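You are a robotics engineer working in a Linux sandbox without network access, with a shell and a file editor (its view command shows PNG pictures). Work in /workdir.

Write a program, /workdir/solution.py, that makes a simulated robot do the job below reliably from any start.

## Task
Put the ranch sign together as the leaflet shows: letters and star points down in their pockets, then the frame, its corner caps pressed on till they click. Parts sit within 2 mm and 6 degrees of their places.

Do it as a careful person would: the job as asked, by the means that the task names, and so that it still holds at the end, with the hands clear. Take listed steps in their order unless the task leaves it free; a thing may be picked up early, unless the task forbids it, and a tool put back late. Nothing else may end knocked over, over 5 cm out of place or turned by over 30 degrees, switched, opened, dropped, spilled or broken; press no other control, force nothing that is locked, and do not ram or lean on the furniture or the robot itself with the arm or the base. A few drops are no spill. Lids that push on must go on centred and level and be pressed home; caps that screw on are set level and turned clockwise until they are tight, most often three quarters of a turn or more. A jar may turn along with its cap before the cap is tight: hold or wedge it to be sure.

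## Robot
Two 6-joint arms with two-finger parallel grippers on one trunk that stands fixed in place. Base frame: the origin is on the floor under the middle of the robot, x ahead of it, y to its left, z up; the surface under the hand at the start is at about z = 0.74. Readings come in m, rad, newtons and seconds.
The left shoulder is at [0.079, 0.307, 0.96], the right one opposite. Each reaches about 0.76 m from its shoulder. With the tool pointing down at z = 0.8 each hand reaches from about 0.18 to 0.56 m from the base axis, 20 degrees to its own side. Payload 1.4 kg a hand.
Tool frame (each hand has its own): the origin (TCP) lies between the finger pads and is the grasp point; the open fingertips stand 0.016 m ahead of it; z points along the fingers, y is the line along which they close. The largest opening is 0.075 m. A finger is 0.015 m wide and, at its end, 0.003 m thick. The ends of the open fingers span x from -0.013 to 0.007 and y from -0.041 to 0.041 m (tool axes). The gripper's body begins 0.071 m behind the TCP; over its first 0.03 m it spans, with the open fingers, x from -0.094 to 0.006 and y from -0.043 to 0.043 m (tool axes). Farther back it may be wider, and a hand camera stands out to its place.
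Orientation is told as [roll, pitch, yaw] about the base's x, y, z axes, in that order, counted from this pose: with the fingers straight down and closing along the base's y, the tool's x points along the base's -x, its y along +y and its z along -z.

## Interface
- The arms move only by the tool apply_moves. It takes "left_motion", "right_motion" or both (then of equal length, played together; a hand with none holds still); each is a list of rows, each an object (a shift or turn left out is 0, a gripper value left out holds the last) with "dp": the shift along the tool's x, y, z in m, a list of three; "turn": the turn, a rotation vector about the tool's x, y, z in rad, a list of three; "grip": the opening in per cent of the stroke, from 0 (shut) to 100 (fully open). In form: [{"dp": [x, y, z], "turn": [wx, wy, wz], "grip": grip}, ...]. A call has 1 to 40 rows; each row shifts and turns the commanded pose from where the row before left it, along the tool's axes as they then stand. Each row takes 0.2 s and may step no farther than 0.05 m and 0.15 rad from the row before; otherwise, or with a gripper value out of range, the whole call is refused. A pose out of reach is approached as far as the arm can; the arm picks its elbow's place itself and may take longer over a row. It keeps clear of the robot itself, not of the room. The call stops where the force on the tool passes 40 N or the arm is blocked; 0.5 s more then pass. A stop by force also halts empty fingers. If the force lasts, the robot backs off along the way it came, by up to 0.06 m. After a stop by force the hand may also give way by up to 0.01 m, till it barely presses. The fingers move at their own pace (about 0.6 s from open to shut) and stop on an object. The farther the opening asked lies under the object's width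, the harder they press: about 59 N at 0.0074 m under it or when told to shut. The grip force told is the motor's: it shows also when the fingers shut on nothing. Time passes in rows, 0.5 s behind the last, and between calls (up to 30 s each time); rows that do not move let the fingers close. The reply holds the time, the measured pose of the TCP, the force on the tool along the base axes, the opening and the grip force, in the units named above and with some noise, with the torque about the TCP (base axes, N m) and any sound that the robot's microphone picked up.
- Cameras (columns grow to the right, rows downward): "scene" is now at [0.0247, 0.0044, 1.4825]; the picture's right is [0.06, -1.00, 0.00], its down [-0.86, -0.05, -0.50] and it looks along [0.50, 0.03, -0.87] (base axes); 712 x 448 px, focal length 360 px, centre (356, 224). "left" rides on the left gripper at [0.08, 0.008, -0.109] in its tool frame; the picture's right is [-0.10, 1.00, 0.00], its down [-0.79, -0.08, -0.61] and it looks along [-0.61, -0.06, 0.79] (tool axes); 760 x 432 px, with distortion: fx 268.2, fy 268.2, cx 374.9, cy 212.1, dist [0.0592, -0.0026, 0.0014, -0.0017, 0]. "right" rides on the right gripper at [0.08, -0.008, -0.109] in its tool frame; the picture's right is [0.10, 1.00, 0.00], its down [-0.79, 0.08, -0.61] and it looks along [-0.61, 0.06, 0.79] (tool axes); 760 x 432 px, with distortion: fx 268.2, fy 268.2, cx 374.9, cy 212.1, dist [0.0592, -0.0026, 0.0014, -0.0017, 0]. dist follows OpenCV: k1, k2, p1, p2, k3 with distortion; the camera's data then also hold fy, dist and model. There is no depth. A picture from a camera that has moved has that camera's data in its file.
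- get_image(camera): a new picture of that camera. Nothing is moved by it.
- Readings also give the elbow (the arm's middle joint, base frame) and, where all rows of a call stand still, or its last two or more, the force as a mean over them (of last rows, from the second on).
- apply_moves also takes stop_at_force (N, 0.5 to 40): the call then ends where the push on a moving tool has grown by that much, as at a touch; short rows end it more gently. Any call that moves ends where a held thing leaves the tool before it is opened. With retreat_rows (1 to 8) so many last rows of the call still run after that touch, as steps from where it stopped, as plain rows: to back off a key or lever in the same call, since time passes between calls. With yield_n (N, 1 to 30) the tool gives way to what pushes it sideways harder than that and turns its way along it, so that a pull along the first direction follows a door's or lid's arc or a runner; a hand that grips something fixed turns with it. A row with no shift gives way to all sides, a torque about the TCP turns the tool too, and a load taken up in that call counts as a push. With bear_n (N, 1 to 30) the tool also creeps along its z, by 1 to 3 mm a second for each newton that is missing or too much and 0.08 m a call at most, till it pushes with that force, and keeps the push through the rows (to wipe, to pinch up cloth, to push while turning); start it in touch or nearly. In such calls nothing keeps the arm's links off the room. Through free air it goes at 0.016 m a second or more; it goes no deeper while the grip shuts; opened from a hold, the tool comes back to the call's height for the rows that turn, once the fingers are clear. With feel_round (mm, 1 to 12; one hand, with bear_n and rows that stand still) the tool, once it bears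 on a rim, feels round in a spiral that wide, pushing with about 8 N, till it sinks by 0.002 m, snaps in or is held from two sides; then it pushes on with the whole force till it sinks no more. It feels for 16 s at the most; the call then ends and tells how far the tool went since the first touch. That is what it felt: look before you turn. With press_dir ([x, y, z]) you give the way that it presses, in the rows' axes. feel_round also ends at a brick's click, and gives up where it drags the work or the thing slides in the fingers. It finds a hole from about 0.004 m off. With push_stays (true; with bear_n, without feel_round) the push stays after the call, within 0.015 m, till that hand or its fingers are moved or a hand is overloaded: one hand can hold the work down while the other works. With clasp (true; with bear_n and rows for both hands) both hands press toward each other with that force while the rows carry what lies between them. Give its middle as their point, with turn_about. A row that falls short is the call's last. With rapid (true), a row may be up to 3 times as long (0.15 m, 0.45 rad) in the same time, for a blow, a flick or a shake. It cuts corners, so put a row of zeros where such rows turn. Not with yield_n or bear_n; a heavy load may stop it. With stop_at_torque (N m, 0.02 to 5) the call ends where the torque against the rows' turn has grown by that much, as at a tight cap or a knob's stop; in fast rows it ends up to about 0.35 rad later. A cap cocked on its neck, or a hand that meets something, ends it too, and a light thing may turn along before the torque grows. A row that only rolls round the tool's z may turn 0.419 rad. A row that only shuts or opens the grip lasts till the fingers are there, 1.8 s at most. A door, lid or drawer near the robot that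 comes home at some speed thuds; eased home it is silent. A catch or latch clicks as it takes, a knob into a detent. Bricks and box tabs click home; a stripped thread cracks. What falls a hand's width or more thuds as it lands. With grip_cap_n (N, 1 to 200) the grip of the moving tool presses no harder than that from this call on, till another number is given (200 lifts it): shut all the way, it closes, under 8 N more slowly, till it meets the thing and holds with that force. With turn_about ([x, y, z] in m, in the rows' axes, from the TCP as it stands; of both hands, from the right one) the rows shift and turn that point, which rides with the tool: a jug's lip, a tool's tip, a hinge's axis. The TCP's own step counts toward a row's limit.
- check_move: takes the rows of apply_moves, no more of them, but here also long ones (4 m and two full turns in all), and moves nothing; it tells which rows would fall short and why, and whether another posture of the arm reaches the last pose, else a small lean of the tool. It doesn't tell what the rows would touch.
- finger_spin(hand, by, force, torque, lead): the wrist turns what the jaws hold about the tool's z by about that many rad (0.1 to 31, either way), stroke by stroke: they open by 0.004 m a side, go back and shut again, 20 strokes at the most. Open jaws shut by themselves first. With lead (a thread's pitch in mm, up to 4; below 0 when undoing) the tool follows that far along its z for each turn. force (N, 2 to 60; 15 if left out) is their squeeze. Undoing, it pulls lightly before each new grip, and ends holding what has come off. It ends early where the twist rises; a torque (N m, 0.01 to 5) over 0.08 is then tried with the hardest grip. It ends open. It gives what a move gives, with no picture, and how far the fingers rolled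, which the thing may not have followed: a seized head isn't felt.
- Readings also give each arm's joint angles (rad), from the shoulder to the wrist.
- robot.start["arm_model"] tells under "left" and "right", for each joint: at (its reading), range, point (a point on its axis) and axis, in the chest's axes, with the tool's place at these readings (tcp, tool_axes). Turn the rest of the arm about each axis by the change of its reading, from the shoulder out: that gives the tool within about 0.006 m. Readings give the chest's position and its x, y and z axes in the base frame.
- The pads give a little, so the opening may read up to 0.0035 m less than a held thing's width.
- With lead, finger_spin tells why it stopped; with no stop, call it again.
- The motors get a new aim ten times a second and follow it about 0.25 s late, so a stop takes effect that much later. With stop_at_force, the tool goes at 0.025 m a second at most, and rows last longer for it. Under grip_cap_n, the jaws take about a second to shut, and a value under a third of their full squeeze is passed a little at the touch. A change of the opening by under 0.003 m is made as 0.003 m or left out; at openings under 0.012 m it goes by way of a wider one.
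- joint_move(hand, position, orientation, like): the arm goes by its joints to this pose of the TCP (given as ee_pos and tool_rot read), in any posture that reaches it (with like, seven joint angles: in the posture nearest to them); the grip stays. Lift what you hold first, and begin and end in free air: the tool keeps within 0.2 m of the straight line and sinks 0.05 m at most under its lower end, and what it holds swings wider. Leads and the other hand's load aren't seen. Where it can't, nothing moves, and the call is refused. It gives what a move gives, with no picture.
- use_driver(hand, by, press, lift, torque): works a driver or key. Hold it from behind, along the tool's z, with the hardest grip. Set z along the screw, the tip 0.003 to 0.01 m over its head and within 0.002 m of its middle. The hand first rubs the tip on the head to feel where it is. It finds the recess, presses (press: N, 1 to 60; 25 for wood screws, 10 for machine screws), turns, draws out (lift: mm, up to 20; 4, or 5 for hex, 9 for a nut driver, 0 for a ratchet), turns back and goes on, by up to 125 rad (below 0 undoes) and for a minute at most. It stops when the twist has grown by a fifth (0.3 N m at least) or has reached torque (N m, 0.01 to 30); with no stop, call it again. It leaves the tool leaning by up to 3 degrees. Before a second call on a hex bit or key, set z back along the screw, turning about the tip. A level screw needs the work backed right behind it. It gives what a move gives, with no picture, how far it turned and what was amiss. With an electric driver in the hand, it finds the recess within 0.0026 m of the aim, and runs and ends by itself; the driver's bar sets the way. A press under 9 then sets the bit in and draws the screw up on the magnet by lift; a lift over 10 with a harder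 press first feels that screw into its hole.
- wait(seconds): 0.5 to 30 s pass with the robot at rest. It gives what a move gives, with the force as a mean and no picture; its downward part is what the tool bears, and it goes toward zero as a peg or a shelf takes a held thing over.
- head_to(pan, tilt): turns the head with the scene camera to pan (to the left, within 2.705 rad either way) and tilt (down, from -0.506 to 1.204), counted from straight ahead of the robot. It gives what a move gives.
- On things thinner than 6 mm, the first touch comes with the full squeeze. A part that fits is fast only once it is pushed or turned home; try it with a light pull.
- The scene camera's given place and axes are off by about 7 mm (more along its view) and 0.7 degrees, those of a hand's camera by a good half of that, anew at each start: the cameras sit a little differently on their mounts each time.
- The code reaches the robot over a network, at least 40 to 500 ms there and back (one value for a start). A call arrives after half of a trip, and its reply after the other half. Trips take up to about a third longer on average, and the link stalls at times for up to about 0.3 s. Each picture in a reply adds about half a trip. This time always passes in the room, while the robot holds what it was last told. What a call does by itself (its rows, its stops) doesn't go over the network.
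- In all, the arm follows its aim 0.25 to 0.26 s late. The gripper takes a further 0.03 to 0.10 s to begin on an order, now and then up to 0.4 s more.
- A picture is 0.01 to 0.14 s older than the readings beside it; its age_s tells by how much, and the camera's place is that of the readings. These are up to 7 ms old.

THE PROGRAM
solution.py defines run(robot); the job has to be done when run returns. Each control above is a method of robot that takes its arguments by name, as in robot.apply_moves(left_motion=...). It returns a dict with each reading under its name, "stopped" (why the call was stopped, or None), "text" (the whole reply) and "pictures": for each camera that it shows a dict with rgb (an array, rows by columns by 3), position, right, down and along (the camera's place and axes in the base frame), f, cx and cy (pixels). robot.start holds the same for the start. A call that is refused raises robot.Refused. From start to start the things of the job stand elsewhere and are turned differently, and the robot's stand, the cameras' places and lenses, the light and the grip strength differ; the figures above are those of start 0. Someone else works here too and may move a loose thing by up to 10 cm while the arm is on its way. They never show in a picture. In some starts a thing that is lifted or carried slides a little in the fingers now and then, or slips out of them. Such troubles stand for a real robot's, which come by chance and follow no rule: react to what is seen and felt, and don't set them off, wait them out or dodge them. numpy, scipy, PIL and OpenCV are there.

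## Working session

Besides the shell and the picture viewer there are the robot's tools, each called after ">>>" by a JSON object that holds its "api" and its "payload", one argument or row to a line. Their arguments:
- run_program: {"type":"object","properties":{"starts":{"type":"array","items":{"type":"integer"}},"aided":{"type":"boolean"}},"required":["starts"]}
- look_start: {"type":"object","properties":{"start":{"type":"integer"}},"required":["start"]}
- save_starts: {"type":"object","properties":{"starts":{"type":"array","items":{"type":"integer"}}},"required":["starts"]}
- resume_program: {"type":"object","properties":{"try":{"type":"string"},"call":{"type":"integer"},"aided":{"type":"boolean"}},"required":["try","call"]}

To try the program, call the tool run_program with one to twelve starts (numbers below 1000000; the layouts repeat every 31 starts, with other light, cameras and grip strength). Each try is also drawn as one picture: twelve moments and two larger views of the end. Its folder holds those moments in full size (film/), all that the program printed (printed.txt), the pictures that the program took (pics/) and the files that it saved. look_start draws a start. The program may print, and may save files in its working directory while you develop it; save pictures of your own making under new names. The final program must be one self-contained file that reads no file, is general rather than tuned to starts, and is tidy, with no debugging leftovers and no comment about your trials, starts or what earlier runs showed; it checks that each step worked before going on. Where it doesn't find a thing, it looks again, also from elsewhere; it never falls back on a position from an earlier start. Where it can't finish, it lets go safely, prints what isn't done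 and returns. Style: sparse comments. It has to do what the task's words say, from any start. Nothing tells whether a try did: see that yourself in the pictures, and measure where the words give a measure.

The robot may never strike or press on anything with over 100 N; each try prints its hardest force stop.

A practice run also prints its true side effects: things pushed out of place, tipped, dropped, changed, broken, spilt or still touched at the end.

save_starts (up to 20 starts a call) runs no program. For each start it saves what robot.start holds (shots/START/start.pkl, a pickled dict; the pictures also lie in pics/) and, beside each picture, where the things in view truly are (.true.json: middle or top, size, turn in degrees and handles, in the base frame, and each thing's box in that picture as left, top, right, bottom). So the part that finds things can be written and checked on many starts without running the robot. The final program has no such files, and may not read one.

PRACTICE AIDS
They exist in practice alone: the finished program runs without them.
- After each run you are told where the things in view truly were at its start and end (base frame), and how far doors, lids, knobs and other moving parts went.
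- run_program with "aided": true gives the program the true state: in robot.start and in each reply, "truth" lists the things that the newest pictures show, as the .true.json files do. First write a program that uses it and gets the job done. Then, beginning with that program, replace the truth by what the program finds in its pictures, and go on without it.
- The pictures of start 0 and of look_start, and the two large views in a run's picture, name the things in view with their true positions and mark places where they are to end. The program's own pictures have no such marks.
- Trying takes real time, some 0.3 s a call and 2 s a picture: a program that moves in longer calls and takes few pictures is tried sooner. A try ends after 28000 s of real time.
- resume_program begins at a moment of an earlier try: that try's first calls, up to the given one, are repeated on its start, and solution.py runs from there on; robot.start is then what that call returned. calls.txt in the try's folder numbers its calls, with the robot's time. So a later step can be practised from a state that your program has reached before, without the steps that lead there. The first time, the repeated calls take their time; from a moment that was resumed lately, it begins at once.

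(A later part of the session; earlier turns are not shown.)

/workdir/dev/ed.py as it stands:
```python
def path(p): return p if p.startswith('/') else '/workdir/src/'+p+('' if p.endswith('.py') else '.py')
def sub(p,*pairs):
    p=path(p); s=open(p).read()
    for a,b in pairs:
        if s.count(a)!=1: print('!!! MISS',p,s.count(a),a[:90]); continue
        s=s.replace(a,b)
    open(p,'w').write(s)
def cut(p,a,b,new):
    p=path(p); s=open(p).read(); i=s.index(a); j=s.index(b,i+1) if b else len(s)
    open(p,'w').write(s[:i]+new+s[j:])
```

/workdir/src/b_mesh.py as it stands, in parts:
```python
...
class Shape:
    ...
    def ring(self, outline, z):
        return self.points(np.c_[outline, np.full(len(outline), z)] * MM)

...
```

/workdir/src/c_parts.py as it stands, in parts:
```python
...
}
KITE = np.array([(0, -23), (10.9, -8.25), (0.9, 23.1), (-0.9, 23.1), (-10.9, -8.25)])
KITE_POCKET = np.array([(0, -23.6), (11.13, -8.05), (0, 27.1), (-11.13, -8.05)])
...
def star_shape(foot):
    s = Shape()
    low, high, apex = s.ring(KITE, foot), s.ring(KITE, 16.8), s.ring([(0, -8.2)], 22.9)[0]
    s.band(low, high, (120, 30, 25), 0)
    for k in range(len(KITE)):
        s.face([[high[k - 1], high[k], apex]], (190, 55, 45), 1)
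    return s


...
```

```bash
cd /workdir; python - <<'E'
import sys; sys.path.insert(0,'dev')
from ed import *
sub('c_parts',('[(0, -23), (10.9, -8.25), (0.9, 23.1), (-0.9, 23.1), (-10.9, -8.25)]','[(0, -23.25), (10.85, -8.1), (1.05, 23.5), (-1.05, 23.5), (-10.85, -8.1)]'),('s.ring(KITE, 16.8), s.ring([(0, -8.2)], 22.9)','s.ring(KITE, 17.5), s.ring([(0, -8.2)], 22.8)'))
E
for r in 35 44 55; do awk '/^[0-9]+ /{k=$2} (k=="short"||k=="long") && !/^look|^$/' runs/015_start$r/out.txt | sed -E 's/p[01]\.[0-9]+\/[0-9]+ \[[^]]*\] //g; s/\/[0-9]+//g; s/ rail//; s/LEFT.*TRUTH//' | sed "s/^/$r /" ; done | cut -c1-210 | head -64
```

```text
35 358 short left lean 0 to 1 #172 b0.73 d2.2 #174 miss [-1.5 -0.6 -1.3] w-0.7
35   try 0 #177 b0.63 d1.9 h0.72 [-0.3 -0.2 -0.3 -0.4 -0.1 -0.3] (-2.8 0.6 -1.9) (-2.8 3.1 -3.0) (3.2 0.2 -9.8) (1.4 0.8 -8.9) (0.9 0.1 -25.2) end [ 0.9 0.6 -0.3 0. -0.2 0.3] HOME
35 #185 b0.66 d1.5 s0.91 off 1.0 [ 0.8 -0.5 -0.8 0.1 -0.3 0. ]    z0.766 tilt 0
35 400 short left lean 10 to 0 #187 b0.00 #189 miss [-2.4 0.6 -1.6] w-0.9
35   try 0 (via 21 0 ) #192 b0.61 d1.3 h0.51|0.51 [-0.9 -0.1 -0.3 -0.6 0.4 0.5] (-0.1 0.5 0.5) (-1.5 1.6 -0.5) (-3.6 1.0 -0.8) FAIL
35   try 0 #198 b0.60 d0.8 h0.56|0.55 [-1.2 -0. -0.3 -0.3 2. 0.3] (-0.1 1.4 0.2) (-1.4 1.2 -1.6) (-2.5 0.5 -1.5) FAIL
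35   try 0 #204 b0.60 d0.5 h0.56|0.56 [-1.6 0.1 -1.5 -0.6 2.8 0.1] (-1.1 1.3 0.2) (-2.7 0.7 -0.5) (-2.6 1.4 -0.7) FAIL
35   try 0 #210 b0.60 d0.6 h0.56|0.57 [-1.8 0.1 -1.6 -0.6 3.6 0. ] (-0.0 -1.0 -0.4) (-1.0 -0.4 -0.7) (-2.8 1.1 -1.0) FAIL
35 TROUBLE the part doesn't go in
35 (via 21 0 ) look [0.382 0.051] 18 4 True []
35 507 short left lean 20 to 0 #221 b0.00 #223 miss [-0. 1. 0.8] w-0.9
35   try 0 (via 21 0 ) #226 b0.63 d0.9 h0.62|0.62 [-1.3 0. -0.8 -0.6 -0.3 0.4] (0.6 1.8 -2.3) (-0.8 3.7 -2.9) (3.4 1.0 -11.4) (3.3 0.8 -11.6) (3.6 1.0 -24.7) end [ 3.6 1.7 1. 0.3 -0.7 0.4] HOME
35 #234 b0.55 d2.8 s0.93 off 1.9 [ 1.5 0.1 -0.8 0.3 0.2 0.1]    z0.766 tilt 0
35 550 long left lean 0 to 0 #236 b0.78 d1.8 #238 miss [-0.7 -0.1 0.7] w-0.6
35   try 0 (via 21 0 ) #241 b0.64 d1.3 h0.69 [-0.3 -0.2 -0.4 -0.4 0.2 0.1] (-3.1 -1.5 -1.2) (-3.9 -1.5 -1.7) (-1.7 0.2 -2.6) FAIL
35   try 0 #247 b0.63 d2.3 h0.69 [-0.6 -0.1 -0.7 -0.3 2.3 0. ] (2.3 -0.0 -14.2) (-0.5 -0.2 -12.7) (0.2 0.4 -17.4) end [ 0.2 -0.2 -0.6 -0.1 -0.1 -0.2] HOME
35 #253 b0.72 d1.2 s0.95 off 1.4 [ 0.2 -0.1 0. -0.2 -0.5 0. ]    z0.766 tilt 0
35 602 long left lean 0 to 1 #255 b0.72 d1.0 #257 miss [ 0.7 -0.3 0.5] w-0.7
35   try 0 #260 b0.57 d1.5 h0.74 [-0.1 -0.1 -1.4 0.1 0.1 -0.1] (-2.1 1.1 -2.1) (-0.7 1.7 -2.2) (1.3 0.5 -8.8) (-1.1 1.7 -6.5) (0.1 2.1 -9.7) end [ 0.1 2.2 7.3 0.2 -0.2 0. ] FAIL
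35   try 0 #268 b0.57 d1.1 h0.66 [-1. -0.1 -1.6 0.4 1.3 0. ] (-3.2 -2.2 -1.6) (-2.7 0.6 -1.8) (-1.8 -2.5 -2.0) FAIL
35   try 0 #274 b0.60 d0.2 h0.71 [-0.9 -0.2 -1.8 -0.2 4. -0. ] (-1.9 0.7 -2.0) (-1.3 -0.4 -2.3) (-1.2 -2.0 -2.1) FAIL
35   try 0 #280 b0.59 d0.7 h0.44|0.74 [-1.5 -0.1 -1.9 0.1 6.7 -0. ] (-0.4 2.3 -2.4) (-2.1 0.5 -2.7) (2.1 -0.0 -6.7) (-0.3 0.5 -7.6) (0.3 0.3 -14.7) end [0.3 0.8 1.6 0.1 0.1 0.2] HOME
35 #288 b0.57 d1.1 s0.78 off 0.6 [ 0.5 0.2 -0.9 0.1 -0.5 -0. ]    z0.766 tilt 0
44 545 short left lean 0 to 1 #253 b0.78 d15.1 #255 b0.67 d1.9 #257 b0.74 d2.1 #259 b0.65 d1.1 calibrated left 4
44 #261 b0.79 d2.5 #263 miss [-0.4 0.7 -2.7] -> [-0.2 -2.4 1.6] w-0.8
44   try 0 #268 b0.68 d1.4 h0.64|0.56 [ 0.1 0. -0.9 -0.2 -0.6 -0.5] (-0.1 0.3 -2.5) (2.2 0.7 -3.4) (2.0 0.5 -4.7) (-0.3 0.9 -7.0) (-0.0 0.3 -23.5) end [-0.1 1.1 0.8 0.2 0.1 0.4] HOME
44 #276 b0.64 d1.4 s0.93 off 0.9 [-0.1 0.1 -0.3 -0.8 0.4 -0.2]    z0.766 tilt 0
44 606 short left lean 10 to 0 #278 b0.81 d1.6 #280 miss [-1.2 0.8 -1.2] w-0.8
44   try 0 #283 b0.63 d2.7 h0.79 [-0.1 0.2 -1.9 -0.6 -0.6 0.3] (-2.8 1.1 -1.4) (1.3 2.3 -2.8) (3.1 -0.8 -3.6) FAIL
44   try 0 #289 b0.61 d1.6 h0.70 [-0.9 0.2 -2.2 -0.5 2.4 0.1] (-3.3 1.5 -0.8) (-3.4 2.0 -1.5) (-0.9 1.2 -1.6) FAIL
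44   try 0 #295 b0.62 d0.8 h0.60|0.73 [-1.2 0.1 -1.8 -0.4 3.9 0.1] (-2.9 -0.5 -1.6) (-2.4 2.8 -2.4) (0.2 -2.9 -2.6) FAIL
44   try 0 #301 b0.64 d0.8 h0.66 [-0.5 -0. 0.1 0.1 2.6 0. ] (-0.8 1.1 -1.4) (-1.0 -1.4 -1.4) (-0.5 -0.8 -2.3) FAIL
44 TROUBLE the part doesn't go in
44 710 short left lean 0 to 0 #312 b0.84 d2.3 #314 miss [-4.3 -0.6 -1.6] -> [-1. 0.1 -1.8] w-0.8
44   try 0 #319 b0.61 d1.1 h0.76 [ 0.8 0.2 -0.7 -0.1 -0.6 -0.2] (-2.2 -0.2 -0.4) (-3.4 0.8 -0.9) (-1.8 0.5 -1.8) FAIL
44   try 2 #325 b0.60 d1.3 h0.73 [ 0.5 0.2 -1. -0.2 1.5 -0.1] (-0.9 -0.1 -1.4) (-2.8 3.4 -2.4) (-0.9 0.2 -2.8) FAIL
44   try 0 #331 b0.61 d0.4 h0.74 [ 0.1 0.2 -1.5 -0.5 4. -0.1] (-1.6 0.8 -0.3) (-3.5 3.6 -0.8) (-2.5 0.6 -2.6) FAIL
44   try 2 #337 b0.61 d0.5 h0.66 [-0.4 0.2 -2.5 -0.3 5.9 -0.1] (-2.7 1.9 -0.6) (-0.4 3.9 -2.3) (2.1 -0.0 -14.0) (2.1 -0.2 -11.7) (1.9 -0.4 -23.3) end [ 1.9 0.5 2.3 -2.8 -0.6 0.5] HOME
44 #345 b0.57 d2.1 s0.93 off 1.2 [ 1. -0.1 -0.6 -1. -0. 0.2]    z0.766 tilt 0
44 817 long left lean 0 to 0 #347 b0.81 d0.4 #349 miss [-2.5 2. -1.8] -> [-2.3 0.2 -0.6] w-0.6
44   try 0 (via 21 0 ) #354 b0.60 d2.3 h0.67 [ 0.4 -0.1 -0.7 -0.1 -0.1 0.6] (-4.0 -3.5 -2.8) (-2.8 -1.3 -3.2) (-0.2 -1.7 -3.8) FAIL
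44   try 0 #360 b0.59 d2.4 h0.66 [-0.3 -0. -0.7 0.1 2.8 0.1] (-2.1 -0.4 -3.5) (-2.0 -1.7 -3.9) (-0.9 -2.9 -4.2) (-1.7 -2.3 -1.9) (-1.4 -2.0 -2.7) end [-1.3 -1.3 15. -0.4 -0.5 0.3] FAIL
44   try 0 #368 b0.61 d1.0 h0.62|0.63 [-0.5 -0.1 -0.5 0. 3.7 0.1] (-2.8 -2.0 -3.4) (-3.0 -0.1 -3.7) (-2.7 -0.5 -4.2) (-2.9 -0.2 -1.9) (-2.3 -0.4 -2.9) end [-2.3 1. 14.5 -0. -0.3 0.5] FAIL
44   try 0 #376 b0.61 d0.8 h0.64|0.63 [-0.6 -0. -0.9 -0.1 4.2 0.1] (-3.1 -2.9 -2.3) (-2.5 0.6 -2.9) (-3.3 -2.0 -4.2) (-2.9 -1.0 -1.3) (-2.9 -0.9 -2.3) end [-2.9 0. 14.2 -0.1 0. 0.4] FAIL
44 TROUBLE the part doesn't go in
44 (via 21 0 ) look [0.389 0.056] 18 3 True []
44 952 long left lean 10 to 0 #389 b0.82 d0.9 #391 miss [-4.3 0.7 -1. ] -> [1.9 1.9 0.8] w-0.8
44   try 0 (via 21 0 ) #396 b0.67 d1.6 h0.73 [ 0.7 -0.1 -0.8 -0.2 0. 0.4] (-4.1 -2.2 -3.3) (1.6 0.8 -10.9) (-1.1 0.5 -12.6) (-1.9 0.9 -17.4) end [-1.9 1.2 -1. 0.4 0. 0.1] HOME
44 #403 b0.57 d2.7 s0.92 off 1.0 [-0.8 -0.3 0.2 -0.1 0. -0.1]    z0.766 tilt 0
44 991 long left lean 10 to 1 #405 b0.70 d0.7 #407 miss [-1.7 2.3 -0. ] w-0.6
44   try 0 #410 b0.61 d2.0 h0.73 [ 1.2 0. -2.1 0.5 0.2 0.8] (1.7 0.5 -7.8) (-1.0 1.2 -7.6) (-0.3 1.2 -13.6) end [-0.3 0.5 2.7 0. 0.1 -0.3] HOME
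44 #416 b0.61 d2.1 s0.83 off 0.5 [ 0.2 -0.2 -0.3 0. -0.3 -0. ]    z0.766 tilt 0
55 465 short left lean -15 to 1 #209 b0.76 d1.7 #211 b0.65 d1.4 #213 b0.76 d1.7 #215 b0.67 d2.4 calibrated left 4
55 #217 b0.81 d2.0 #219 miss [-1.2 0.1 -0.8] w-0.7
55   try 0 #222 b0.70 d1.4 h0.40|0.45 [-0.9 -0.2 -0. -0.7 0.3 -0.3] (-1.5 0.4 -3.7) (-0.5 1.7 -4.2) (-1.4 1.0 -3.3) (-1.0 0.8 -8.4) end [-1. 0.6 15.4 -0.2 0.4 -0.1] FAIL
55   try 0 #229 b0.68 d0.6 h0.24|0.29 [-1.3 -0.3 -1.5 -0.6 4.8 -0.2] 
55 TROUBLE the part doesn't show between the fingers
55 526 short left lean -15 to 1 #237 b0.83 d1.5 #239 miss [-1.1 0.3 -0.6] w-0.7
55   try 0 #242 b0.69 d0.9 h0.38|0.40 [-0.7 -0.1 -0.4 -0.5 -0.5 -0.8] (-0.6 -0.3 -2.8) (-1.2 0.2 -2.7) (-1.4 -0.5 -2.8) FAIL
55   try 0 #248 b0.70 d0.4 h0.32|0.22 [-0.7 -0. -0.9 -0.8 0.2 -0.7] (-1.5 1.3 -2.4) (-1.2 0.4 -2.6) (-1.9 -0.2 -3.1) FAIL
55   try 0 #254 b0.70 d0.4 h0.27|0.29 [-1.4 -0.3 0.2 -0.4 2.2 -0.1] (-0.6 0.7 -2.9) (-1.6 0.9 -3.0) (-1.9 -0.9 -2.8) FAIL
55   try 0 #260 b0.70 d0.5 h0.33|0.37 [-0.7 -0. -1.6 -0.7 1.3 -0.6] (-1.9 1.6 -2.5) (-2.0 1.6 -2.7) (-1.1 -0.2 -2.9) FAIL
55 TROUBLE the part doesn't go in
55 629 short left lean -30 to 1 #271 b0.83 d0.5 #273 miss [-0.5 1.1 -0.4] w-0.7
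```

```bash
cd /workdir; grep -A3 "long rail left lean 20" runs/015_start31/out.txt runs/015_start59/out.txt -h | cut -c1-260; grep -B2 "tilt 4" runs/015_start43/out.txt | cut -c1-260; grep -A12 "^671 cap" runs/015_start43/out.txt | cut -c1-260;  grep -A3 -E "^(1106|1136) cap" runs/015_start44/out.txt | cut -c1-260; grep -A5 "^831 cap" runs/015_start59/out.txt | cut -c1-260; grep -A1 "^4 R" runs/015_start43/out.txt | cut -c1-300
```

```text
540 long rail left lean 20 to 0 #259 b0.00/0 p0.98/396 [ 0.1 -0.3 -0.3] #261 p0.87/411 [-0. -0.1 -0.1] miss [ 2.1 -1. -1.5] w-0.7
  try 0 (via 21 0 ) #264 b0.66/1058 d4.3 h0.83 [-1.8 0. -0.2 -0.8 -0.1 -0.1] (1.1 2.2 -15.6) (-0.2 2.8 -13.9) (0.3 2.7 -14.9) end [ 0.3 3.3 2.4 0.6 -0.3 0.2] HOME
#270 b0.57/912 d6.2 s0.95/359 off 6.9 [ 0.8 0.5 4.2 -0.4 -1. -0.1]   LEFT False TRUTH z0.770 tilt 5
571 cap left lean 41 to None #272 b0.23/139 d0.0 p0.98/49 [ 2.6 -1.2 0. ] #274 p0.14/5 [0. 0. 0.] miss [-0.8 -1.1 -3.3] -> [ 0. -0.6 0.2] w-1.2
--
768 long rail left lean 20 to 0 #339 b0.00/0 p0.99/390 [-1.4 2.5 0.1] #341 p0.87/471 [ 0.3 -0.1 -0. ] miss [-0.3 0.4 0.5] w-0.8
  try 0 (via 21 0 ) #344 b0.64/920 d4.0 h0.84 [-1.9 -0.3 0.7 -0.2 0.2 0.2] (1.7 0.3 -13.4) (-1.5 1.1 -13.0) (-0.9 1.2 -15.4) end [-0.9 1.6 1.3 0. -0.1 0.1] HOME
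#350 b0.57/935 d2.1 s0.95/381 off 6.3 [ 1.5 0.5 3.2 -0.1 -1.1 -0.1]   LEFT False TRUTH z0.770 tilt 4
800 cap right lean 0 to 1 #353 b0.70/292 d1.1 p0.89/49 [-3.2 2.5 -0. ] #355 p0.80/49 [0.2 0. 0. ] miss [-2.4 0.6 -0. ] w-1.1
  try 0 #250 b0.59/1117 d0.9 h0.72 [-1.1 -0.2 -0.6 -0. 4. 0. ] (-1.8 0.5 -3.7) (-0.5 2.1 -3.6) (-0.5 -1.6 -3.5) FAIL
  try 0 #256 b0.60/1120 d0.9 h0.72 [-1.7 -0.2 -0.9 -0.1 6.3 0. ] (-1.9 0.2 -2.8) (-1.3 0.7 -3.5) (1.8 -0.7 -7.8) (-0.1 -0.4 -8.4) (0.3 -0.4 -14.7) end [ 0.3 -0.4 2.2 -0.1 -0.1 0. ] HOME
#264 b0.59/1113 d1.3 s0.79/330 off 3.3 [-2.2 0.5 1.1 -0.1 -1. 0.1]   LEFT False TRUTH z0.770 tilt 4
671 cap right lean 35 to 0 (via 21 0 ) #314 b0.00/0 p0.93/53 [-3.2 0.7 -0. ] #316 p1.00/60 [ 0.2 0.6 -0. ] miss [-1.6 -2.5 0.8] -> [ 0.1 -1. 2.3] w-1.2
  try 0 (via 31 0 ) #321 b0.40/560 d0.0 h0.82 [-0.4 0.1 2.3 -0. -1.9 0.1] (1.1 -0.6 -3.8) (0.1 1.3 -2.5) (0.1 1.4 -2.5) FAIL
  try 1 HEARD snap #327 b0.40/630 d0.0 h0.48|0.66 [ 2. 0. 1. 0.2 -15.4 0.9] (0.0 1.1 -6.8) (-2.0 2.2 -10.6) STOP stopped in row 6 (right hand): the arm was blocked; the commanded pose is now the measured one

TROUBLE stopped in row 6 (right hand): the arm was blocked; the commanded pose is now the measured one
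(via 21 0 ) STOP stopped in row 11 (right hand): the arm was blocked; the commanded pose is now the measured one
HEARD thud (resync [-21.8 -1.8 -53.3 5.4 -2.5 -3.6] )
look [0.402 0.055] 17 3 True []
718 cap right lean -15 to 0 #337 b0.44/179 d1.0 p0.90/45 [ 4.1 -8.1 -0. ] #339 p0.61/36 [-0.2 -0.7 0. ] miss [-1. 1.5 0.1] w-0.9
  try 1 #342 b0.47/335 d3.6 h0.50|0.61 [ 5. -0.3 -3.4 -1.3 -6. -0.4] (13.3 4.7 14.9) (14.1 5.5 14.9) (14.0 5.5 14.9) FAIL
  try 1 #348 b0.40/281 d0.0 h0.74 [ 0.9 -0.4 -0.8 0.3 0.2 0.3] (10.8 8.4 16.0) (10.4 8.4 16.1) (10.0 8.8 16.0) FAIL
  try 1 #354 b0.43/287 d2.8 h0.67 [ 0.6 -0.4 -0.6 0.3 0.2 0.3] (7.6 19.1 7.5) (4.8 19.2 7.7) (2.5 17.9 7.7) FAIL
  try 1 #360 b0.49/273 d1.5 h0.82 [ 0.7 -0.3 -1.1 0.1 -0.2 0.1] (0.6 18.2 8.8) (0.5 17.3 8.1) (0.2 17.8 8.6) FAIL
1106 cap right lean 0 to None #458 b0.72/192 d2.1 p0.90/46 [-1.4 0.8 -0. ] #460 p0.80/49 [0. 0.1 0. ] miss [ 0.1 -0.1 0.5] w-1.0
#463 b0.46/721 d1.4 h0.14|0.24 [ 0.4 -0.2 -0.1 0.1 0.3 0. ] 
TROUBLE the part doesn't show between the fingers
look [0.389 0.056] 18 4 True []
1136 cap right lean 10 to None #471 b0.83/212 d1.8 p0.94/50 [1.2 0.4 0. ] #473 p0.81/50 [-0. -0.2 0. ] miss [ 0.1 1. -0.2] w-1.0
#476 b0.47/741 d1.7 h0.25|0.13 [-0.3 0. -0.2 -0. -0.2 0. ] 
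TROUBLE the part doesn't show between the fingers
look [0.389 0.056] 18 4 True []
831 cap right lean 0 to 2 #366 b0.67/562 d1.2 p0.93/50 [-1. 1.5 -0. ] #368 p0.69/34 [ 0.7 0.2 -0. ] miss [ 0.7 2.3 -3.3] -> [-1.3 2. -4.1] w-1.1
  try 1 #373 b0.67/647 d2.0 h0.87 [ 0.7 0.4 1.1 -0.3 0.4 -0.1] (0.4 1.4 -1.8) (-0.3 0.9 -1.8) (-0.2 0.7 -2.0) FAIL
  try 0 #379 b0.45/365 d1.3 h0.48|0.54 [ 1. 0.3 0.7 -0.1 0.3 -0. ] (-2.1 0.7 -0.4) (1.2 1.7 -1.0) (0.0 1.0 -0.2) FAIL
  try 1 #385 b0.70/680 d2.0 h0.81 [ 0.8 0.4 0.9 -0.1 0.2 -0.1] (0.4 -0.3 -2.7) (-0.4 1.7 -2.0) (-0.6 -0.4 -3.0) FAIL
  try 0 #391 b0.42/339 d1.9 h0.53|0.54 [ 1.2 0.2 0.5 -0.1 0.4 -0. ] (0.1 0.6 0.1) (0.5 -2.9 -0.1) (1.3 0.3 -6.5) HEARD snap (2.4 0.0 -11.4) (1.0 0.4 -9.0) HOME
#399 b0.54/530 d1.5 s0.81/44 off 0.8 [ 1. -0. -0.4 0.3 -0.1 0. ]   LEFT True 
4 R right lean 28 to 0 #6 b0.73/744 d18.9 #8 b0.83/1073 d4.3 #10 b0.76/778 d5.4 #12 b0.85/977 d2.4 calibrated right 4
#14 b0.90/642 d1.9 p0.73/321 [ 0.7 -0.1 -2.1] #16 p0.71/314 [ 0. -0. -0.1] miss [ 0.5 2.5 40.6] -> [ 0. 3.8 35.5] w-38.0
```

```bash
cd /workdir; wc -l src/*.py; cat src/a_geom.py src/b_mesh.py src/c_parts.py
```

```text
   97 src/a_geom.py
   72 src/b_mesh.py
  118 src/c_parts.py
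  221 src/d_view.py
  292 src/e_arm.py
  198 src/f_bench.py
  223 src/g_survey.py
  265 src/h_plan.py
  249 src/i_job.py
 1735 total
from collections import Counter

import numpy as np
import cv2
from scipy.ndimage import gaussian_filter1d, maximum_filter1d
from scipy.optimize import least_squares
from scipy.spatial.transform import Rotation

cv2.setNumThreads(1)
MM = 0.001
DEG = np.pi / 180


# ---------------------------------------------------------------- poses

def rx(a):
    c, s = np.cos(a), np.sin(a)
    return np.array([[1, 0, 0], [0, c, -s], [0, s, c]])


def ry(a):
    c, s = np.cos(a), np.sin(a)
    return np.array([[c, 0, s], [0, 1, 0], [-s, 0, c]])


def rz(a):
    c, s = np.cos(a), np.sin(a)
    return np.array([[c, -s, 0], [s, c, 0], [0, 0, 1]])


def pose(R=None, p=(0, 0, 0)):
    T = np.eye(4)
    if R is not None:
        T[:3, :3] = R
    T[:3, 3] = p
    return T


def shift(x=0.0, y=0.0, z=0.0):
    return pose(None, (x, y, z))


def flat(x, y, z, yaw):
    return pose(rz(yaw), (x, y, z))


def inv(T):
    return pose(T[:3, :3].T, -T[:3, :3].T @ T[:3, 3])


def apply(T, X):
    return np.asarray(X) @ T[:3, :3].T + T[:3, 3]


def to_pose(v):
    return pose(cv2.Rodrigues(np.array(v[3:], float))[0], v[:3])


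def to_vec(T):
    return np.r_[T[:3, 3], Rotation.from_matrix(T[:3, :3]).as_rotvec()]


def tidy(T):
    u, _, v = np.linalg.svd(T[:3, :3])
    return pose(u @ v, T[:3, 3])


def between(A, B, part):
    return A @ to_pose(part * to_vec(inv(A) @ B))


def yaw_of(T):
    return np.arctan2(T[1, 0] - T[0, 1], T[0, 0] + T[1, 1])


def tilt_of(T):
    return np.arccos(np.clip(T[2, 2], -1, 1))


def wrap(a, period=2 * np.pi):
    return (a + period / 2) % period - period / 2


def norm(v):
    return float(np.linalg.norm(v))


def spread(x, y, z, tilt_x, tilt_y, yaw):
    """A pose's uncertainty, given in mm and degrees."""
    return np.array([x * MM, y * MM, z * MM, tilt_x * DEG, tilt_y * DEG, yaw * DEG])


def carried(sigma, T):
    """The covariance of a pose T that rides on a frame with this uncertainty."""
    A = np.kron(np.eye(2), T[:3, :3].T)
    A[:3, 3:] = T[:3, :3].T @ np.cross(np.eye(3), T[:3, 3]).T
    return A * sigma ** 2 @ A.T


# ---------------------------------------------------------------- shapes

class Shape:
    """Flat faces in painting order (by layer, then from far to near)."""

    def __init__(self):
        self.V, self.faces = np.zeros((0, 3)), []

    def points(self, P):
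        self.V = np.vstack([self.V, P])
        return list(range(len(self.V) - len(P), len(self.V)))

    def face(self, loops, colour, layer, smooth=False):
        self.faces.append((loops, colour, layer, smooth))

    def ring(self, outline, z):
        return self.points(np.c_[outline, np.full(len(outline), z)] * MM)

    def band(self, low, high, colour, layer, smooth=False):
        for k in range(len(low)):
            self.face([[low[k - 1], low[k], high[k], high[k - 1]]], colour, layer, smooth)

    def prism(self, outline, z0, z1, top, side, layer=0, holes=(), hole_z=None, hole_side=None):
        loops = []
        for k, line in enumerate([outline, *holes]):
            line = np.array(line, float)[::-1 if k else 1]
            loops.append(self.ring(line, z1))
            low = self.ring(line, hole_z if k and hole_z is not None else z0)
            self.band(low, loops[-1], hole_side if k and hole_side else side, layer, is_round(line))
        self.face(loops, top, layer + 1)
        return self

    def lathe(self, profile, colour, top, layer=0, at=(0, 0)):
        rings = [self.ring(circle(r, *at), z) for r, z in profile]
        for low, high in zip(rings, rings[1:]):
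            self.band(low, high, colour, layer, True)
        self.face([rings[-1]], top, layer + 1, top == colour)
        return self

    def done(self):
        normals, sides = [], {}
        for f, (loops, *_) in enumerate(self.faces):
            P = self.V[loops[0]]
            n = np.cross(P, np.roll(P, -1, 0)).sum(0)
            normals.append(n / norm(n))
            for loop in loops:
                for a, b in zip(loop, loop[1:] + loop[:1]):
                    sides.setdefault((min(a, b), max(a, b)), []).append(f)
        self.normals = np.array(normals)
        self.centres = np.array([self.V[f[0][0]].mean(0) for f in self.faces])
        self.colours = np.array([f[1] for f in self.faces], float)
        self.layers = np.array([f[2] for f in self.faces])
        self.edges = np.array([(a, b, f[0], f[-1]) for (a, b), f in sides.items()])
        smooth = np.array([f[3] for f in self.faces])
        f, g = self.edges[:, 2:].T
        self.soft = smooth[f] & smooth[g] & (f != g)
        return self


def circle(r, x=0.0, y=0.0, n=20):
    a = np.arange(n) * 2 * np.pi / n
    return np.c_[x + r * np.cos(a), y + r * np.sin(a)]


def is_round(line):
    return len(line) == 20


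def box(x, y):
    return np.array([(-x, -y), (x, -y), (x, y), (-x, y)], float)


# ---------------------------------------------------------------- the kit (mm; x right and y up on the sign)

TABLE_Z, FACE_Z = 0.74, 0.7575
POCKET, PIN_TOP = 4.4, 24.5
PINS = box(149, 103)
LETTERS = {
    "R": ([(-20, -26), (-9, -26), (-9, -6), (-2, -6), (7.5, -26), (20, -26), (10, -4.2), (18, 2), (18, 19),
           (11, 26), (-20, 26)], [[(-9, 4.6), (7.2, 4.6), (7.2, 15.8), (-9, 15.8)]]),
    "A": ([(-21, -26), (-9.7, -26), (-7, -16), (7, -16), (9.7, -26), (21, -26), (7, 26), (-7, 26)],
          [[(-4.7, -6.4), (4.7, -6.4), (0.8, 9), (-0.8, 9)]]),
    "N": ([(-20, -26), (-9, -26), (-9, 2), (-7, 2), (8, -26), (20, -26), (20, 26), (9, 26), (9, -2), (7, -2),
           (-8, 26), (-20, 26)], []),
    "C": ([(-20, -18), (-12, -26), (12, -26), (20, -18), (20, -8), (9, -8), (9, -15), (-9, -15), (-9, 15),
           (9, 15), (9, 8), (20, 8), (20, 18), (12, 26), (-12, 26), (-20, 18)], []),
    "H": ([(-20, -26), (-9, -26), (-9, -5.5), (9, -5.5), (9, -26), (20, -26), (20, 26), (9, 26), (9, 5.5),
           (-9, 5.5), (-9, 26), (-20, 26)], []),
}
KITE = np.array([(0, -23.25), (10.85, -8.1), (1.05, 23.5), (-1.05, 23.5), (-10.85, -8.1)])
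KITE_POCKET = np.array([(0, -23.6), (11.13, -8.05), (0, 27.1), (-11.13, -8.05)])
WOOD, WOOD_SIDE, BORE, IRON = (235, 175, 100), (130, 85, 40), (70, 40, 20), (50, 48, 46)


def grown(outline, by):
    P = np.array(outline, float)
    n = (np.roll(P, -1, 0) - P)[:, ::-1] * (1, -1)
    n /= np.linalg.norm(n, axis=1, keepdims=True)
    m = np.roll(n, 1, 0)
    return P + by * (n + m) / (1 + (n * m).sum(1, keepdims=True))


def letter_shape(name, foot):
    return Shape().prism(LETTERS[name][0], foot, 18, (235, 220, 185), (125, 95, 55), 0, LETTERS[name][1])


def star_shape(foot):
    s = Shape()
    low, high, apex = s.ring(KITE, foot), s.ring(KITE, 17.5), s.ring([(0, -8.2)], 22.8)[0]
    s.band(low, high, (120, 30, 25), 0)
    for k in range(len(KITE)):
        s.face([[high[k - 1], high[k], apex]], (190, 55, 45), 1)
    return s


def rail_shape(half, lap_on_top):
    s, holes = Shape(), [circle(4.4, x) for x in (11 - half, half - 11)]
    for z, layer in ((0, 0), (8, 2)):
        if (z > 0) == lap_on_top:
            s.prism(box(half, 11), z, z + 8, WOOD, WOOD_SIDE, layer, holes, None, BORE)
        else:
            s.prism(box(half - 22.3, 11), z, z + 8, WOOD, WOOD_SIDE, layer)
    return s


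class Kind:
    """A sort of part. Its frame lies in the middle of its underside; period is its symmetry about z."""

    def __init__(self, name, shape, outline, height, period, places, sunk=None):
        self.name, self.shape, self.period = name, shape.done(), period
        self.sunk = sunk.done() if sunk else self.shape
        self.outline, self.height = np.array(outline, float) * MM, height * MM
        self.radius = np.linalg.norm(self.outline, axis=1).max()
        self.places = [flat(x * MM, y * MM, z * MM, yaw) for x, y, z, yaw in places]


LETTER_KINDS = [Kind(name, letter_shape(name, 0), LETTERS[name][0], 18, 2 * np.pi / (1 + (name in "NH")),
                     [(51 * (k - 2), -53.62, -POCKET, 0)], letter_shape(name, POCKET))
                for k, name in enumerate(LETTERS)]
STAR = Kind("star point", star_shape(0), KITE, 23, 2 * np.pi,
            [(-27.8 * np.sin(a), 30.3 + 27.8 * np.cos(a), -POCKET, a) for a in np.arange(5) * 72 * DEG],
            star_shape(POCKET))
SHORT = Kind("short rail", rail_shape(114, False), box(114, 11), 16, np.pi,
             [(x, 0, 0, np.pi / 2) for x in (149, -149)])
LONG = Kind("long rail", rail_shape(160, True), box(160, 11), 16, np.pi, [(0, y, 0, 0) for y in (103, -103)])
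CAP = Kind("cap", Shape().lathe([(9.9, 0), (9.9, 11.7), (8.6, 13.7), (5.2, 15.5), (0.5, 16)], IRON, IRON),
           circle(10), 16, 0, [(x, y, 16, 0) for x, y in PINS])
KINDS = LETTER_KINDS + [STAR, SHORT, LONG, CAP]


def board_shape():
    pockets = [grown(LETTERS[k.name][0], 0.27) + k.places[0][:2, 3] / MM for k in LETTER_KINDS]
    pockets += [KITE_POCKET @ T[:2, :2].T + T[:2, 3] / MM for T in STAR.places]
    s = Shape().prism(box(178.9, 132.8), -17.5, -8.4, (205, 150, 90), (120, 80, 40))
    s.face([s.ring(box(140, 95), -POCKET)], (160, 100, 55), 2)
    return s.prism(box(160, 114.2), -8.4, 0, (105, 72, 52), (40, 22, 12), 3, pockets, -POCKET).done()


def pin_shape(foot):
    return Shape().lathe([(4, foot), (4, PIN_TOP - 1), (3, PIN_TOP)], (130, 100, 55), (235, 195, 135)).done()


BOARD, PIN = board_shape(), {foot: pin_shape(foot) for foot in (0, 8, 16)}

# The left gripper's outlines as its camera sees them (tool axes, mm), each with the way it goes as the jaws open.
PALM = [(0, [(-0.1, -39.7, -70.7), (0.5, 42.9, -70.8), (-0.5, 42.9, -79.7), (-14.3, 52.2, -83.5),
             (-13.9, 53.2, -120), (-13.8, -47.8, -120), (-17.8, -47.1, -74.1), (2.4, -35.4, -75.6)]),
        (1, [(5.7, -35, -64.8), (7.9, -32.2, -64.5), (5.9, 23.9, -63.1), (4.1, 25.3, -69.1), (-23.5, 25.5, -69),
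             (-18.2, -35.6, -70.2), (7.3, -34.9, -69.6)])]
FINGERS = [(-1, [(6, -0.2, 15.6), (6.2, -2.8, 15.5), (6.6, -7.4, -12.1), (6.9, -24.7, -54.2), (7, -24.6, -62.3),
                 (-44.3, -24.6, -62.4), (-46.7, 5.2, -62.5), (-52.3, -1.9, -40.8), (-17.5, -0.2, 1.6),
                 (-4.5, 0, 15.5)]),
           (1, [(6.2, 0.1, 14.9), (-4.4, 0.1, 15.3), (-17.6, 0.1, 0.9), (-45.1, 1.9, -30.6), (-40.6, -2.4, -61.8),
                (4, 25.4, -69.2), (6.2, 23.7, -49.7), (6.7, 7.5, -12.2), (6.3, 2.7, 15.7)])]


def gripper_shape(outlines, sign, width):
    s = Shape()
    for way, line in outlines:
        P = (np.array(line) * MM + (0, way * width / 2, 0)) * (1, sign, 1)
        facing = np.cross(P, np.roll(P, -1, 0)).sum(0) @ (lens_place(sign)[:3, 3] - P.mean(0)) > 0
        s.face([s.points(P)[::1 if facing else -1]], (52, 50, 48), 0)
    return s.done()


def lens_place(sign):
    axes = [(-0.0979 * sign, 0.9952, 0), (-0.7862, -0.0774 * sign, -0.6131), (-0.6101, -0.06 * sign, 0.7901)]
    return tidy(pose(np.array(axes).T, (0.0803, 0.0079 * sign, -0.1088)))
```

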